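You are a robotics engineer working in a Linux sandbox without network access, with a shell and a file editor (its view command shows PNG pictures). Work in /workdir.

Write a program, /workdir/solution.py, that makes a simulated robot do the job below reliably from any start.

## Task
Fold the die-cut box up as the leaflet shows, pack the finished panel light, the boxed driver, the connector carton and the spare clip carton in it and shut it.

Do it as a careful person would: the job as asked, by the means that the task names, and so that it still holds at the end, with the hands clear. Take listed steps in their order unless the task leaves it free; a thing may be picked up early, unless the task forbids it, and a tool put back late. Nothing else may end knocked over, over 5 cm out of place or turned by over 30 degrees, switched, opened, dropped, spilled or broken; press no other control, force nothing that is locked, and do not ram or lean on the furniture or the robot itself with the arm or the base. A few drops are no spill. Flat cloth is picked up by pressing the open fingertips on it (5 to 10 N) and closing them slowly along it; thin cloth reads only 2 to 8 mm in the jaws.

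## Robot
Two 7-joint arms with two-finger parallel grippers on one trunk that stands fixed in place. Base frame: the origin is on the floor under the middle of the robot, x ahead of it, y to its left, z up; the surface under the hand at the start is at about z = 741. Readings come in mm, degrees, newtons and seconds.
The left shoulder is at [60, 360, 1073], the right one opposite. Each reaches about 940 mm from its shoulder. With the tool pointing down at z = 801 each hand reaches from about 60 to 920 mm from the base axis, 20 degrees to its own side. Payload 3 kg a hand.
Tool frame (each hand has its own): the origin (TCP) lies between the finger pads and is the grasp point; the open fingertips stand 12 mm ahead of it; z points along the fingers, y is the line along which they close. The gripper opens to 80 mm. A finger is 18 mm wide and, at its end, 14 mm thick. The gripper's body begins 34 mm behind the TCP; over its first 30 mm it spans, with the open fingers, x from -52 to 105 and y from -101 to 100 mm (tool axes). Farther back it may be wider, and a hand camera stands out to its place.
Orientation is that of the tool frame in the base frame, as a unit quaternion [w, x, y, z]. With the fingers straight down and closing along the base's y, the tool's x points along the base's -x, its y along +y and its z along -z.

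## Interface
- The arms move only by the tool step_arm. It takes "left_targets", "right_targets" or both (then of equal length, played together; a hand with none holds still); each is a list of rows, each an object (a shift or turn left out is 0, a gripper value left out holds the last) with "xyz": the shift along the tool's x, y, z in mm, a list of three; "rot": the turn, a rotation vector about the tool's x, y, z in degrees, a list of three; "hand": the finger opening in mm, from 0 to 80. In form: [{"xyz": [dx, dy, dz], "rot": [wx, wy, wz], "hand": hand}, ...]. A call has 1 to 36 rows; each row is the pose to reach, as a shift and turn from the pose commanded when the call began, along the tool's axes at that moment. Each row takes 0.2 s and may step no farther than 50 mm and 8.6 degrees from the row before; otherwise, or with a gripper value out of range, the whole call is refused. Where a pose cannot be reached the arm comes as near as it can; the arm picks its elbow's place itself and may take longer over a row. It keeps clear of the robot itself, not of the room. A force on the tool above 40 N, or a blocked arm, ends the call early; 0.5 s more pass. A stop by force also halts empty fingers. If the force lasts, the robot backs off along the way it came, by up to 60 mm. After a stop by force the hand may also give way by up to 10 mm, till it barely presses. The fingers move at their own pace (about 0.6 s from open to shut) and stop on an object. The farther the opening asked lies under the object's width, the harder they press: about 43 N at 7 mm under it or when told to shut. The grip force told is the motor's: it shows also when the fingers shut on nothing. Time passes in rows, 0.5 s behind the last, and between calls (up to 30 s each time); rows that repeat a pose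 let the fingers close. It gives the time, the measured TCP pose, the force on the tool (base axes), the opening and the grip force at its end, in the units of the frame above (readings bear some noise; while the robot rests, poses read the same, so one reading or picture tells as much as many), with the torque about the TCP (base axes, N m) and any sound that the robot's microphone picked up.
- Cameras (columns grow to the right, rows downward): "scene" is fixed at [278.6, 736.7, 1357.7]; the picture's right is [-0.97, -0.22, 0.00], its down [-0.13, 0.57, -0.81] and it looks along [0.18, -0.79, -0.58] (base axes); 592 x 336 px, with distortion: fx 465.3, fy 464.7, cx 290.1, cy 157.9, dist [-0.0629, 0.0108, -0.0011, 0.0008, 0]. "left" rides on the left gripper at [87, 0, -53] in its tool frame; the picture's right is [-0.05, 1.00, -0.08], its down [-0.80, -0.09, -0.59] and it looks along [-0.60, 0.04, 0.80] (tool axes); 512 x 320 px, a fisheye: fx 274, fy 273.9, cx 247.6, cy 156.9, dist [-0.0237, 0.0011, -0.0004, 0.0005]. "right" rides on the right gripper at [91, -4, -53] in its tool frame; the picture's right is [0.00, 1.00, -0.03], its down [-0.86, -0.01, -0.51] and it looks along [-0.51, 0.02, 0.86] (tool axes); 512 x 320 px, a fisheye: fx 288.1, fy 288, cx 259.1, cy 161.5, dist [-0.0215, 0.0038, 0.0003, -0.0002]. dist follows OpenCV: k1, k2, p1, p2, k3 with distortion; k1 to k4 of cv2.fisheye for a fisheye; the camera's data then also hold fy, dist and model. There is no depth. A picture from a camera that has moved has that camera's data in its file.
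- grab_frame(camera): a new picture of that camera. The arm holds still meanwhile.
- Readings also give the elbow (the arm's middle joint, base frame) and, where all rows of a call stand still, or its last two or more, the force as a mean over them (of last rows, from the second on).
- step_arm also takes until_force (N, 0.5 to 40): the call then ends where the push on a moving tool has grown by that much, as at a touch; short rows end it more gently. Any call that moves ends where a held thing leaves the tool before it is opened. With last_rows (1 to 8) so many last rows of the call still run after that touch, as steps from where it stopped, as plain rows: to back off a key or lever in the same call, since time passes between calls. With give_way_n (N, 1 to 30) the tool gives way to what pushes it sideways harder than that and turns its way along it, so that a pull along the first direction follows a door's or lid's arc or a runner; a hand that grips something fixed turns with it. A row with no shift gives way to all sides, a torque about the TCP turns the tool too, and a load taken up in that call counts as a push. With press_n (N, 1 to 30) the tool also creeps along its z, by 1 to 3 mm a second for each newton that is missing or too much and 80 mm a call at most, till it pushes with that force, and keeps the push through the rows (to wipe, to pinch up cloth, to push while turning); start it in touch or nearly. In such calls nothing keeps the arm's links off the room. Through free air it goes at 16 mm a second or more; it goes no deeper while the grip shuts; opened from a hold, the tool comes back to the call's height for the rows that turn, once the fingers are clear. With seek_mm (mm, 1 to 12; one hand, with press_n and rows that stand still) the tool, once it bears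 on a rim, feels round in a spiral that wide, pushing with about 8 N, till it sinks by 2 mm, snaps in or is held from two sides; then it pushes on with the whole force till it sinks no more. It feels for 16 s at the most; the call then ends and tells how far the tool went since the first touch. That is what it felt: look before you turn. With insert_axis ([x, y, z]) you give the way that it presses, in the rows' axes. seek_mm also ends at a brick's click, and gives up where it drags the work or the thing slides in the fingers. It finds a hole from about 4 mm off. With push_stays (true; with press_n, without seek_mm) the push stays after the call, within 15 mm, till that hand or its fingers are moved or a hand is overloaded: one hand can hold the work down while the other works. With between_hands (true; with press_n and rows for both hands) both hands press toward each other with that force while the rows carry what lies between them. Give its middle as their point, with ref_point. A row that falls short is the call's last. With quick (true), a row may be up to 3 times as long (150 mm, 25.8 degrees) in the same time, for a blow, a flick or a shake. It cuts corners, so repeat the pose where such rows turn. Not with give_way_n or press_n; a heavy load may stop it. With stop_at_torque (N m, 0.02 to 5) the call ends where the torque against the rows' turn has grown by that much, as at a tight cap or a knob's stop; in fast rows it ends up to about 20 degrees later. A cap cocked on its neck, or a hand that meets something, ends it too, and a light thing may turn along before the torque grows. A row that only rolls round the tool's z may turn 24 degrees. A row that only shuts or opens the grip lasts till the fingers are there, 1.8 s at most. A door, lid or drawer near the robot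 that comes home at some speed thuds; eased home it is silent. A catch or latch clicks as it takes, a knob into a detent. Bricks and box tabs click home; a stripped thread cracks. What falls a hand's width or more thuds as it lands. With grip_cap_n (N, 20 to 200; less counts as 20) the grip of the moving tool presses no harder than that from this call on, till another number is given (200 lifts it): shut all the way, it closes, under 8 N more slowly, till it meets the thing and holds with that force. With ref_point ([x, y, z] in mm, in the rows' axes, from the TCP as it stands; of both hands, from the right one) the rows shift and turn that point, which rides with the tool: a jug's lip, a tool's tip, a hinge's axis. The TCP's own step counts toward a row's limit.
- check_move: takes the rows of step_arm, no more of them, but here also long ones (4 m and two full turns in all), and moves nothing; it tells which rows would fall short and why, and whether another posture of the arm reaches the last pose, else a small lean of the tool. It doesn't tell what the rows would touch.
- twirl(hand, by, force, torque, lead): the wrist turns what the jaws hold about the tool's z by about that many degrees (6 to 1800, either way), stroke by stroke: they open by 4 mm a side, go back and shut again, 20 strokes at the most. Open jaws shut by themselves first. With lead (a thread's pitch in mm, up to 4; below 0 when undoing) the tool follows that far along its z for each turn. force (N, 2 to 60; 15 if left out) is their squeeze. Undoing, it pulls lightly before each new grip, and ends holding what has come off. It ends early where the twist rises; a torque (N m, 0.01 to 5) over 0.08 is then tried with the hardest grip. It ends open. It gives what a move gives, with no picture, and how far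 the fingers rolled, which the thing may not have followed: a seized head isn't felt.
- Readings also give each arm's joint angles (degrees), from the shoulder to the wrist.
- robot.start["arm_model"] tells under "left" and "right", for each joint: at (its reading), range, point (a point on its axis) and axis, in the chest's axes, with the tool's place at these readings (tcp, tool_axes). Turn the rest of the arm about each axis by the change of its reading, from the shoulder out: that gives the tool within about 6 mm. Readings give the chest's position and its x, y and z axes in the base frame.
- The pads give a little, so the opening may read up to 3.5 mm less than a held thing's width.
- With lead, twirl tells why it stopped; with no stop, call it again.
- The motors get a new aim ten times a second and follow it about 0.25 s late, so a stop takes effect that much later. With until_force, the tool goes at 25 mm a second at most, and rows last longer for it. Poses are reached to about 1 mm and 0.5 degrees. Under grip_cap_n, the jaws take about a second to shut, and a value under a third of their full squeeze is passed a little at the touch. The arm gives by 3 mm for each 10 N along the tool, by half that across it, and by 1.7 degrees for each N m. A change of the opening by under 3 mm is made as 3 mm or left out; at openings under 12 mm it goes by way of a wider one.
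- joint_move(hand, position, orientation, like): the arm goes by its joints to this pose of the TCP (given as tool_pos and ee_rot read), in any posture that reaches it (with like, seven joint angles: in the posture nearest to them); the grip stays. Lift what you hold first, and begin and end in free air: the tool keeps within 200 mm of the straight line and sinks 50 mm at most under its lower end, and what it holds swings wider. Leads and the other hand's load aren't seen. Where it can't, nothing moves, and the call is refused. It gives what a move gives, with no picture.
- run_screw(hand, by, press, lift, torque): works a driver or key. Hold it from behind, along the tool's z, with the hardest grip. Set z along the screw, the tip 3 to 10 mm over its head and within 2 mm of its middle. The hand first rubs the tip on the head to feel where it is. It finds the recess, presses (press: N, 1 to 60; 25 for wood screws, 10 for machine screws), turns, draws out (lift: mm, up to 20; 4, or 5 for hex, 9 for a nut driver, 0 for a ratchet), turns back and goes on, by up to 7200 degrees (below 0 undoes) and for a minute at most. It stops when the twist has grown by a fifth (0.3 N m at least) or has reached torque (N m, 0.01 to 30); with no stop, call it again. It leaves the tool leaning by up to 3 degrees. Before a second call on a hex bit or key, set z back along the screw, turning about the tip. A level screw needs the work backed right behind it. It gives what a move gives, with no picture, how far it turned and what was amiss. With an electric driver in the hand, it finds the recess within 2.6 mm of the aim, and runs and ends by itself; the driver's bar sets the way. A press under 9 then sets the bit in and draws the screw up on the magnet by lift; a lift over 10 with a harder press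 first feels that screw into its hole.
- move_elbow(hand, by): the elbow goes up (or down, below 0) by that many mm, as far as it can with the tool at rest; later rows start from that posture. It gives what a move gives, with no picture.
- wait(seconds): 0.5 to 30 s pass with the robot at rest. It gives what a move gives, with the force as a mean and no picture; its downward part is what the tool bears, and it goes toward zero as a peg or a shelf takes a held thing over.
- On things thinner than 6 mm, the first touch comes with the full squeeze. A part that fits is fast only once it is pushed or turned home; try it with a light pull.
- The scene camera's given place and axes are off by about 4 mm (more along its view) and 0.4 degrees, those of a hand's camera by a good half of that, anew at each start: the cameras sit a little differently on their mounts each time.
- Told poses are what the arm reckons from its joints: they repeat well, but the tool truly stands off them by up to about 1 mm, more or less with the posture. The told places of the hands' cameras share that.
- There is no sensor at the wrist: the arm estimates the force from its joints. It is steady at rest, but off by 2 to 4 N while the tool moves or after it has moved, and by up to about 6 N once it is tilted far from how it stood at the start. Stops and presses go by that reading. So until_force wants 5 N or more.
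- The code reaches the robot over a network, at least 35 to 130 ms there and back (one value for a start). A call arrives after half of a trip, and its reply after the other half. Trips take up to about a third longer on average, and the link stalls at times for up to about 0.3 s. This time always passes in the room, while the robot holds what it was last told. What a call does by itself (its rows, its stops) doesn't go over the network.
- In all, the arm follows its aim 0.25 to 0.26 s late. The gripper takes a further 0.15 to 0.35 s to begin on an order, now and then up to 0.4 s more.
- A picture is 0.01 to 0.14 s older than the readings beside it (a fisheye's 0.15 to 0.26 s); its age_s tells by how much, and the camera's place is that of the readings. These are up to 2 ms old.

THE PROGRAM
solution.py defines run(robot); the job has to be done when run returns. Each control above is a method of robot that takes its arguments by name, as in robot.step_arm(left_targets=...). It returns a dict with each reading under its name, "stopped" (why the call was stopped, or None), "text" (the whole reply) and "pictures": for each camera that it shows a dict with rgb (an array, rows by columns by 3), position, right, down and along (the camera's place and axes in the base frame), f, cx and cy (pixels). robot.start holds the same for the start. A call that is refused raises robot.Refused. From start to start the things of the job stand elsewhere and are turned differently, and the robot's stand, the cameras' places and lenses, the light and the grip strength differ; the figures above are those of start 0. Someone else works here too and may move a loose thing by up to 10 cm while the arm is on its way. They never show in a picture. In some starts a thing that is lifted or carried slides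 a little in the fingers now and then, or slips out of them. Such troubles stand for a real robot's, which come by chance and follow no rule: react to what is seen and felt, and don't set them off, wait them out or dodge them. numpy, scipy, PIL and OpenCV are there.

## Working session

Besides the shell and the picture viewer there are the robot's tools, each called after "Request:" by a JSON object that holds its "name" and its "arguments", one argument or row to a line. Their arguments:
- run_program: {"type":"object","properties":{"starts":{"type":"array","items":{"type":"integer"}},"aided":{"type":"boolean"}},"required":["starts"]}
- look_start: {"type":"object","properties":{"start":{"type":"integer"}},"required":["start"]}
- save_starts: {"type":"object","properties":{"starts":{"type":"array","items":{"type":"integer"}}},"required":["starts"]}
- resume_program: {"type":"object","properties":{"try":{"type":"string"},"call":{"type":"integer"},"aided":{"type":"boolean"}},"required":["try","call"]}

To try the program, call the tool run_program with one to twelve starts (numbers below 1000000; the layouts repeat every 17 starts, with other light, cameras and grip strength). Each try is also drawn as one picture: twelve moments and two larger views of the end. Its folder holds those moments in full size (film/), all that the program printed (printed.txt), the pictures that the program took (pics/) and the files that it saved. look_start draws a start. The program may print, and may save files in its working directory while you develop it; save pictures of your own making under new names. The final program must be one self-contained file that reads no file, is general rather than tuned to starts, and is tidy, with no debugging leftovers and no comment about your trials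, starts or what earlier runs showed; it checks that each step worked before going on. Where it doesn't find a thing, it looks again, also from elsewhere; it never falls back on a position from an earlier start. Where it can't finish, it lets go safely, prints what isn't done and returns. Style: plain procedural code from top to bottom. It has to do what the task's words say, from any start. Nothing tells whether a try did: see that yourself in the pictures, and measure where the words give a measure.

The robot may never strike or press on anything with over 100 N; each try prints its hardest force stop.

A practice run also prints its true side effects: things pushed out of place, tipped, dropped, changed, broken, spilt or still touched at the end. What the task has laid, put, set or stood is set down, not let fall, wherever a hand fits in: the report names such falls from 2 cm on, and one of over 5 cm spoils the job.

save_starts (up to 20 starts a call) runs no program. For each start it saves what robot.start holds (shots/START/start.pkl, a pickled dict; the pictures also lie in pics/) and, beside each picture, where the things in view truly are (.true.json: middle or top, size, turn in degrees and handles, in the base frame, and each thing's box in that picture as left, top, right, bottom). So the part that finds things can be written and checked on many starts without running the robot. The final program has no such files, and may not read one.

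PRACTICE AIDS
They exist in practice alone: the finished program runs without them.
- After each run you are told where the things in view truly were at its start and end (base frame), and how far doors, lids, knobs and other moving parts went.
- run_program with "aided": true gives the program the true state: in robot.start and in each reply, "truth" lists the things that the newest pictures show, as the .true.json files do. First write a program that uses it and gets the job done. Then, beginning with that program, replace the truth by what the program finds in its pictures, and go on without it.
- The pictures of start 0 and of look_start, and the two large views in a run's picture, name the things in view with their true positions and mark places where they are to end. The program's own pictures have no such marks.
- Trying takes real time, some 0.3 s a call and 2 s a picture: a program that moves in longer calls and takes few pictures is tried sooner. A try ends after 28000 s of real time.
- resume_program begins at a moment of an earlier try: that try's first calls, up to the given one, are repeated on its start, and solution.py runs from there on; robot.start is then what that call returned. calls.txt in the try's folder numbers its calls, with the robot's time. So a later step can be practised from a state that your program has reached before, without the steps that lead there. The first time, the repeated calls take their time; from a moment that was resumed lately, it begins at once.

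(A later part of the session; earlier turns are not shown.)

```bash
cd /workdir && ls && wc -l s1.py s2.py s3.py s4.py dev.py
```

```text
B.py
E.py
L.sh
S.sh
cam.py
dev.py
dry.py
f1.py
f2.py
f3.py
f4.py
f5.py
kin.py
lib0.py
lib1.py
m.py
m_close.py
m_full.py
mont.py
off.py
old
opt.py
ortho.py
pics
runs
s1.py
s2.py
s3.py
s4.py
shots
solution.py
start0
t1.py
t2.py
t3.py
t4.py
t5.py
t6.py
t7.py
t8.py
t9.py
tile.py
tr.py
v
x1.py
  277 s1.py
  447 s2.py
  566 s3.py
  260 s4.py
  131 dev.py
 1681 total
```

```bash
cd /workdir && cat s1.py
```

```text
"""Fold the die-cut box, pack the panel light and its three cartons in it, and shut it.

Box frame (mm): the origin is on the table under the middle of the box's floor, u runs across the
box away from the robot, v runs from the lid toward the front wall, and z is up.
A pose is (position, rotation matrix), with the finger opening as an optional third part.
"""
from contextlib import suppress
from types import SimpleNamespace

import cv2
import numpy as np
from scipy import ndimage
from scipy.spatial.transform import Rotation

UP = np.array([0.0, 0.0, 1.0])
HANDS = ('left', 'right')
SIDE = {'left': 1, 'right': -1}
OTHER = {'left': 'right', 'right': 'left'}
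TIP = 12.4      # how far the fingertips stand ahead of the TCP
FINGER = 14.0   # thickness of a fingertip

job = SimpleNamespace()


class Stuck(Exception):
    """A step of the job did not work."""


# ---------------------------------------------------------------- geometry

def norm(vector):
    return np.linalg.norm(vector, axis=-1)


def heading(degrees):
    return np.array([np.cos(np.radians(degrees)), np.sin(np.radians(degrees))])


def bearing(vector):
    return np.degrees(np.arctan2(vector[1], vector[0]))


def spin(axis, degrees):
    return cv2.Rodrigues(np.asarray(axis, float) / norm(axis) * np.radians(degrees))[0]


def orient(azimuth, lean_x=0, lean_y=0):
    """The tool pointing down, its camera toward the azimuth, its wrist leaning toward x and y."""
    lean = Rotation.from_rotvec([-lean_y, lean_x, 0], degrees=True).as_matrix()
    return lean @ spin(UP, azimuth) @ np.diag([1.0, -1.0, -1.0])


def orient_angles(hand, rotation):
    """The inverse of orient, with the azimuth in the range that this wrist can turn through."""
    wrist = -rotation[:, 2]
    lean = heading(bearing(wrist)) * bearing([wrist[2], norm(wrist[:2])])
    camera = Rotation.from_rotvec([lean[1], -lean[0], 0], degrees=True).apply(rotation[:, 0])
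    lowest = -70 if hand == 'left' else 70
    return np.array([(bearing(camera) - lowest) % 360 + lowest, *lean])


def box_vector(u, v, z):
    return spin(UP, job.yaw) @ np.array([u, v, z], float)


def box_point(u, v, z):
    return job.origin + box_vector(u, v, z)


def box_orient(azimuth, lean_u=0, lean_v=0):
    return spin(UP, job.yaw) @ orient(azimuth, lean_u, lean_v)


def in_box(point):
    return (point - job.origin) @ spin(UP, job.yaw)


def shifted(pose, shift):
    return (pose[0] + shift, *pose[1:])


def opened(pose, width):
    return pose[0], pose[1], width


# ---------------------------------------------------------------- moving the arms

def reading(hand, name):
    return np.array(job.reply[f'{hand}_{name}'], float)


def tool_pose(hand):
    return reading(hand, 'tool_pos'), Rotation.from_quat(np.roll(reading(hand, 'ee_rot'), -1)).as_matrix()


def rows_through(ways, step, turn):
    """Cut the ways of one or both hands into rows of at most step mm and turn degrees."""
    rows = {hand: [job.aim[hand]] for hand in ways}
    for goals in zip(*ways.values()):
        legs = [(hand, rows[hand][-1][0], orient_angles(hand, rows[hand][-1][1]), goal, orient_angles(hand, goal[1]))
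                for hand, goal in zip(ways, goals)]
        need = max(max(norm(goal[0] - p) / step, norm(b - a) / turn) for _, p, a, goal, b in legs)
        count = max(1, int(np.ceil(need - 1e-6)))
        for hand, p, a, goal, b in legs:
            for t in np.arange(1, count + 1) / count:
                rows[hand].append((p + (goal[0] - p) * t, orient(*(a + (b - a) * t)), *goal[2:]))
    return {hand: poses[1:] for hand, poses in rows.items()}


def row_from(origin, pose):
    row = {'xyz': ((pose[0] - origin[0]) @ origin[1]).tolist(),
           'rot': Rotation.from_matrix(origin[1].T @ pose[1]).as_rotvec(degrees=True).tolist()}
    if len(pose) > 2:
        row['hand'] = float(np.clip(pose[2], 0, 80))
    return row


def move(ways, step=40, turn=7.2, **options):
    """Play the ways of one or both hands. Returns whether a force stopped them."""
    rows = rows_through(ways, step, turn)
    for first in range(0, len(next(iter(rows.values()))), 36):
        for hand in ways:
            part = rows[hand][first:first + 36]
            options[f'{hand}_targets'] = [row_from(job.aim[hand], pose) for pose in part]
            job.aim[hand] = part[-1][:2]
        job.reply = job.robot.step_arm(**options)
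        job.heard += job.reply['text'].partition('heard:')[2].partition('\n')[0]
        stopped, short = bool(job.reply['stopped']), 'out of reach' in job.reply['text']
        miss = max(norm(tool_pose(hand)[0] - job.aim[hand][0]) for hand in ways)
        if stopped or short or 'press_n' in options:
            job.aim.update({hand: tool_pose(hand) for hand in ways})
        if stopped and 'held thing left' in job.reply['stopped']:
            done = first + int(job.reply['stopped'].partition('row')[2].split()[0]) - 1
            return move({hand: rows[hand][done:] for hand in ways}, step, turn, **options)
        if stopped:
            return True
        if short and miss > 6:
            raise Stuck('a hand cannot reach')
    return False


def go(hand, way, **options):
    return move({hand: way}, **options)


def travel(hand, way, **options):
    """Move along a way that ends in free air, and wait there for the fingers."""
    if go(hand, way, **options):
        raise Stuck(f'the {hand} hand met something')
    if len(way[-1]) > 2 and abs(reading(hand, 'grip_width') - way[-1][2]) > 3:
        set_fingers(hand, way[-1][2])
    job.aim[hand] = tool_pose(hand)


def feel(hand, pose):
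    """Creep toward a pose until something is touched."""
    return go(hand, [pose], step=1.5, until_force=5)


def set_fingers(hand, width, **options):
    go(hand, [opened(job.aim[hand], width)] * 5, **options)
    return reading(hand, 'grip_width')


def arm_pose(hand, joints):
    """The tool's pose and the joints' points and axes at these joint angles."""
    model = job.arms[hand]
    rotation, shift = np.transpose(job.reply['chest axes']), np.array(job.reply['chest position'])
    points, axes = [], []
    for angle, zero, point, axis in zip(joints, model['at'], model['point'], model['axis']):
        points.append(rotation @ point + shift)
        axes.append(rotation @ axis)
        turn = spin(axes[-1], angle - zero)
        rotation, shift = turn @ rotation, turn @ (shift - points[-1]) + points[-1]
    tcp = rotation @ model['tcp'] + shift
    return tcp, rotation @ np.transpose(model['tool_axes']), np.array(points), np.array(axes)


def arm_posture(hand, pose, elbow):
    """Joint angles that reach a pose with the arm upright and its third joint at elbow."""
    azimuth, *lean = orient_angles(hand, pose[1])
    toward = -SIDE[hand] * bearing(pose[0] - job.arms[hand]['point'][0])
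    joints = np.array([toward, 25, 0, 115, 0, 40, SIDE[hand] * (azimuth - 180) + toward])
    for share in np.clip(np.linspace(-0.5, 1.5, 40), 0, 1):
        joints[2] = elbow * share
        tcp, rotation, points, axes = arm_pose(hand, joints)
        twist = Rotation.from_matrix(orient(azimuth, *np.multiply(lean, share)) @ rotation.T).as_rotvec()
        slopes = np.hstack([np.cross(axes, tcp - points), 300 * axes]).T
        slopes[:, 2] = 0
        change = slopes.T @ np.linalg.solve(slopes @ slopes.T + 200 * np.eye(6), np.r_[pose[0] - tcp, 300 * twist])
        joints += np.clip(np.degrees(change), -15, 15)
    return joints


def set_elbow(hand, elbow):
    """Undo the elbow's drift; a larger value swings it out, away from the other arm."""
    if abs(reading(hand, 'joint angles')[2] - elbow) > 12:
        position, rotation = job.aim[hand]
        quaternion = np.roll(Rotation.from_matrix(rotation).as_quat(), 1)
        try:
            job.reply = job.robot.joint_move(hand=hand, position=position.tolist(), orientation=quaternion.tolist(),
                                             like=arm_posture(hand, job.aim[hand], elbow).tolist())
        except job.robot.Refused:
            return
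        job.aim[hand] = tool_pose(hand)


def raised(pose, height):
    return shifted(pose, UP * max(0, job.origin[2] + height - pose[0][2]))


def way_out(hand, pose):
    """From above the box out to the hand's own side, clear of its shoulder, the other arm and the lamp."""
    u, v, z = in_box(pose[0])
    side = SIDE[hand]
    low = min(135, in_box(job.rack)[1] - 150) if hand == 'left' else 135
    low = side * max(side * v + 15, low)
    points = [box_point(u, *place) for place in ((v + 15 * side, z), (low, z + 20), (low + 20 * side, max(z, 205)))]
    for point in points[1:]:
        point[0] = max(point[0], 60 + np.sqrt(max(380 ** 2 - (point[1] - 360 * side) ** 2, 0)))
    return [(point, *pose[1:]) for point in points]


def stand_aside(hand, v=230):
    """Take a hand to its own side, from where its camera overlooks the box."""
    job.aim[hand] = tool_pose(hand)
    if in_box(job.aim[hand][0])[2] < 200:
        above = raised(job.aim[hand], 105)
        way = way_out(hand, above)
        travel(hand, [above] + way[:2])
        set_elbow(hand, 5)
        travel(hand, way[2:])
    travel(hand, [(box_point(30, SIDE[hand] * v, 235), box_orient(180 - 90 * SIDE[hand]), 80)])


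def hover(hand, pose, height=100, elbow=None):
    """Bring a hand to a pose at the box, coming down on it from this height."""
    above = raised(pose, height)
    way = [raised(job.aim[hand], height)]
    if in_box(way[0][0])[2] > 200:
        way += way_out(hand, above)[:0:-1]
    travel(hand, way + [above])
    if elbow is not None:
        set_elbow(hand, elbow)
    travel(hand, [pose], step=25)


def on_card(u, v, rotation, height):
    """The pose with the shut fingers' lowest corner at this height."""
    sink = min((rotation @ [x, y, TIP])[2] for x in (-9, 9) for y in (-FINGER, FINGER))
    return box_point(u, v, height - sink), rotation, 0


def touch_card(hand, u, v, rotation, height=100, elbow=None):
    """Set the shut fingers on flat card. Returns the force that was read above it."""
    hover(hand, on_card(u, v, rotation, height), height, elbow)
    idle = reading(hand, 'ft_force')
    travel(hand, [on_card(u, v, rotation, 14)], step=25)
    idle = (idle + reading(hand, 'ft_force')) / 2
    if not feel(hand, on_card(u, v, rotation, -10)):
        raise Stuck('the card was not felt')
    return idle


def hold_down(hand, u, v, rotation, newtons, height=100, elbow=None):
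    idle = touch_card(hand, u, v, rotation, height, elbow)
    job.hold = idle, hand, u, v, rotation, newtons
    go(hand, [job.aim[hand]] * 12, press_n=float(newtons - idle @ rotation[:, 2]), push_stays=True)


def keep_holding():
    """Take hold anew if the holding hand has eased off or the card has slid under it."""
    idle, hand, u, v, rotation, newtons = job.hold
    slid = norm((tool_pose(hand)[0] - on_card(u, v, rotation, 0)[0])[:2])
    if (reading(hand, 'ft_force') - idle)[2] < 0.6 * newtons or slid > 10:
        job.aim[hand] = tool_pose(hand)
        hold_down(hand, u, v, rotation, newtons, 30)
```

```bash
cd /workdir && cat s4.py
```

```text
# ---------------------------------------------------------------- packing

LAMP_PLACE = np.array([24.5, -10.0])
CARTON_LANE = -86.5


def take_lamp():
    """Lift the panel light out of its rack by its top."""
    for _ in range(3):
        views = []
        for shift in ((-50, -80), (-10, 80)):
            travel('left', [raised(job.aim['left'], 260), (job.rack + [*shift, 250], orient(180, 12), 80)])
            views.append(take_view('left'))
        lamp = find_lamp(views)
        if lamp is None:
            continue
        job.rack = lamp.middle
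        grasp = lamp.middle + 58 * UP, orient(180 + lamp.yaw), 70
        travel('left', [shifted(grasp, 100 * UP)])
        set_elbow('left', 0)
        travel('left', [shifted(grasp, 50 * UP)], step=20)
        if not go('left', [grasp], step=3, until_force=6) and 32 < set_fingers('left', 0, grip_cap_n=200) < 40:
            if not go('left', [shifted(grasp[:2], 85 * UP)], step=10) and holds_something('left'):
                return
        set_fingers('left', 70)
    raise Stuck('the panel light could not be lifted')


def lay_lamp():
    """Lean the light on the front wall, face up, let it go, and push it off the wall."""
    along, across = box_vector(0, *heading(35)), box_vector(0, *heading(125))
    leaning = box_point(24, 87.3, 56.8) + 29 * along + 18 * across, box_orient(0, 0, 55)
    if go('left', [(box_point(24, 120, 235), box_orient(0)), shifted(leaning, 70 * UP), shifted(leaning, 25 * UP)], step=25):
        raise Stuck('the panel light slipped')
    feel('left', shifted(leaning, -8 * UP))
    resting = job.aim['left']
    go('left', [opened(resting, width) for width in (36, 38, 42, 46, 50, 54, 54, 54)])
    travel('left', [shifted(resting, 55 * along), shifted(resting, 55 * along + 40 * UP)], step=12)
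    upright = box_orient(90)
    travel('left', [(box_point(25, 160, 170), upright, 0), (box_point(25, 135, 110), upright)])
    go('left', [(box_point(25, v, z), upright) for v, z in ((112, 102), (104, 96), (98, 92))], step=2.5)


def find_lamp_in_box(views):
    """Where the light's face lies in the tray, as (u, v), or None unless it lies flat."""
    def model(values, view):
        return outline_of(view, LAMP_RIM @ np.eye(2, 3) + box_point(*values, 39), SHADES[WHITE, BROWN])
    fits = []
    for u, v, _ in block((0, 15, 30), (-25, -10, 5), (0,)):
        values = fit_outline(views, model, (u, v), (20, 20))
        found, in_view = edge_evidence(views, model, values)
        fits.append((found / max(in_view, 60), *values))
    return np.array(max(fits)[1:]) if max(fits)[0] > 0.55 else None


def slide_lamp(u, v, shift):
    """Press lightly on the light's face and slide it."""
    upright = box_orient(90)
    hover('left', (box_point(u, v, 66), upright, 0), 92)
    idle = reading('left', 'ft_force')
    if not feel('left', (box_point(u, v, 45), upright)):
        raise Stuck('the panel light was not felt')
    pose = job.aim['left']
    go('left', [pose] * 3 + [shifted(pose, box_vector(*shift, 0))], press_n=float(np.clip(6 + idle[2], 2, 12)), step=2)
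    travel('left', [raised(job.aim['left'], 110)])
    stand_aside('left', 150)


def pack_lamp():
    take_lamp()
    lay_lamp()
    slide_lamp(25, -35, (0, -30))
    for _ in range(4):
        place = find_lamp_in_box(look(['left']))
        if place is None:
            slide_lamp(25, -35, (0, -10))
        elif np.any(abs(place - LAMP_PLACE) > (2, 3)):
            slide_lamp(*place, LAMP_PLACE - place)
        else:
            stand_aside('left', 300)
            set_fingers('right', 30)
            travel('right', [flap_grip(AJAR, 60, 30, 90)], step=15)
            stand_aside('right')
            return
    raise Stuck('the panel light does not lie in its place')


def lower_carton(v, width):
    """Carry the held carton over the lid, and set it down beside the light. Returns whether it lies there."""
    look(['left'])
    upright = box_orient(180)
    position, rotation = raised(job.aim['right'], 135)
    corner = np.array([min(position[0], job.origin[0] + 200), *position[1:]]), rotation
    if go('right', [corner, (box_point(CARTON_LANE + 30, -230, 135), upright), (box_point(CARTON_LANE, v, 98), upright)], step=25):
        return False
    job.aim['right'] = tool_pose('right')
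    for u in CARTON_LANE + np.array([0, -5, 5]):
        if go('right', [(box_point(u, v, 88), upright)], step=10):
            return False
        if not go('right', [(box_point(u, v, 34), upright)], step=3, until_force=6):
            feel('right', (box_point(u, v, 19), upright))
        if not holds_something('right'):
            return False
        if in_box(job.aim['right'][0])[2] < 38:
            set_fingers('right', width + 5)
            travel('right', [raised(job.aim['right'], 95)], step=10)
            return True
        go('right', [raised(job.aim['right'], 88)], step=10)
    raise Stuck('a carton does not fit in')


def nudge(start, end):
    """Push a carton along its lane with the shut fingers."""
    upright = job.aim['right'][1]
    travel('right', [(box_point(CARTON_LANE, start, 95), upright, 0), (box_point(CARTON_LANE, start, 75), upright, 0)])
    if not go('right', [(box_point(CARTON_LANE, start, 26), upright)], step=3, until_force=6):
        go('right', [(box_point(CARTON_LANE, end, 26), upright)], step=3, until_force=6)
    away = shifted(job.aim['right'], box_vector(0, 4 * np.sign(start - end), 0))
    travel('right', [away, raised(away, 95)], step=15)


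def pack_carton(name, v):
    for _ in range(5):
        spot_carton(name)
        grasp = choose_grasp(name, [SPANS[name]], [0])
        if grasp is None:
            set_aside(name, distance_to(covered_by_box(GRID, job.origin, job.yaw)))
        elif take_carton(name, grasp) and lower_carton(v, reading('right', 'grip_width')):
            del job.cartons[name]
            return
    raise Stuck(f'the {name} could not be packed')


def pack_cartons():
    look(HANDS)
    pack_carton('boxed driver', -24)
    nudge(33, -5)
    pack_carton('connector carton', 38)
    nudge(2, 29)
    pack_carton('spare clip carton', 12)


# ---------------------------------------------------------------- shutting

def behind_box(angle):
    """The rear finger backs the back wall while the front finger holds the lid down at this angle."""
    return on_back_pad(box_point(0, -100, 36), angle - 194, 76)


def on_flap(angle, flap, depth=27):
    """The edge of the shut fingers on the outside of the flap."""
    rotation = box_orient(90, 0, 15)
    point = on_lid(angle, 185.2) + depth * backward(angle + flap) + 1.5 * backward(angle + flap - 90)
    return point - rotation @ [-9, 0, TIP], rotation, 0


def lift_lid():
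    """Hook the lid at its end, leaning far enough for the palm to clear the flap, and swing it past upright."""
    stand_aside('right', 400)
    look(HANDS, 'back', 'flap')
    pinch_side(70)
    hook_under(9, 177.5, -58)
    go('right', [behind_lid(angle, np.interp(angle, (12, 35, 90), (177, 172, 160)), np.interp(angle, (45, 90), (-58, -35)))
                 for angle in np.linspace(10, 112, 32)], grip_cap_n=200)
    let_side_go()


def lower_lid():
    """Bring the lid down until its wings are in, and slide the hand back over it."""
    way = [behind_lid(angle, 160, lean) for angle, lean in np.linspace((112, -35), (135, -49), 5)]
    way += [behind_lid(146, 125, -38), behind_lid(156, 90, -28), on_back_pad(box_point(0, -110, 58), -20, 76),
            shifted(behind_box(158), box_vector(0, -5, 0)), behind_box(158)]
    if go('right', way, until_force=14):
        raise Stuck('the wings do not go in')
    job.folds.update(back=89, lid=68, flap=57)
    look(['left'], 'lid', 'flap')


def tuck_flap(flap):
    """Bend the flap in to this angle and lead it inside the front wall. Returns whether it went in."""
    travel('right', [behind_box(158)], step=3, turn=2)
    hover('left', on_flap(160, 58, 38), 155, 20)
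    go('left', [on_flap(160, flap, 24)], step=12)
    last = on_flap(173, 98, 11)
    move({'left': [on_flap(164, flap), on_flap(168, flap), last], 'right': [behind_box(angle) for angle in (164, 168, 173)]},
         step=2, turn=1)
    travel('left', [shifted(last, box_vector(0, 12, 4))], step=8)
    stand_aside('left')
    job.folds.update(back=88, lid=85, flap=90)
    look(['left'], 'lid', 'flap')
    return job.folds['flap'] > 75


def press_lid(angle):
    """Press the lid down to this angle and let it go. Returns whether it stays level with the walls."""
    go('right', [behind_box(172), behind_box(angle)], step=2, turn=1, until_force=20)
    travel('right', [shifted(behind_box(172), box_vector(0, -20, 10))], step=8)
    stand_aside('right')
    job.folds.update(lid=92, flap=88)
    look(HANDS, 'lid')
    return job.folds['lid'] > 90


def shut_lid():
    lift_lid()
    lower_lid()
    if not any(tuck_flap(flap) for flap in (114, 114, 122)):
        raise Stuck('the flap does not go in')
    for angle in (179.5, 181, 183):
        if press_lid(angle):
            return
        hover('right', shifted(behind_box(170), box_vector(0, -10, 0)), 130)
    raise Stuck('the lid does not stay down')


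# ---------------------------------------------------------------- the whole job

STEPS = {'find the things': survey,
         'clear the work place': clear_work_place,
         'slide the blank there': slide_blank,
         'check the cameras': check_cameras,
         'fold the sides up': fold_sides,
         'fold the ears in': fold_ears,
         'fold the front wall and lock it': fold_front,
         'fold the wings, the back wall and the flap': crease_lid,
         'pack the panel light': pack_lamp,
         'pack the three cartons': pack_cartons,
         'shut the lid': shut_lid}


def begin(robot):
    job.robot, job.reply, job.arms, job.heard = robot, robot.start, robot.start['arm_model'], ''
    job.aim = {hand: tool_pose(hand) for hand in HANDS}
    job.mount = {hand: np.zeros(6) for hand in HANDS}
    job.folds = dict.fromkeys(PANELS, 0)


def let_go(hand):
    """Set down what the hand holds, open it and raise it, as far as that can be done."""
    with suppress(Stuck, job.robot.Refused):
        job.aim[hand] = tool_pose(hand)
        if holds_something(hand):
            feel(hand, shifted(job.aim[hand], -200 * UP))
        set_fingers(hand, reading(hand, 'grip_width') + 15)
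        go(hand, [shifted(job.aim[hand], 100 * UP)], until_force=12)


def run(robot):
    begin(robot)
    for number, step in enumerate(STEPS.values()):
        try:
            step()
        except (Stuck, robot.Refused) as trouble:
            for hand in HANDS:
                let_go(hand)
            print(f"Stopped: {trouble}. Not done: {'; '.join(list(STEPS)[number:])}.")
            return
    print('The box is folded, packed and shut.')
```

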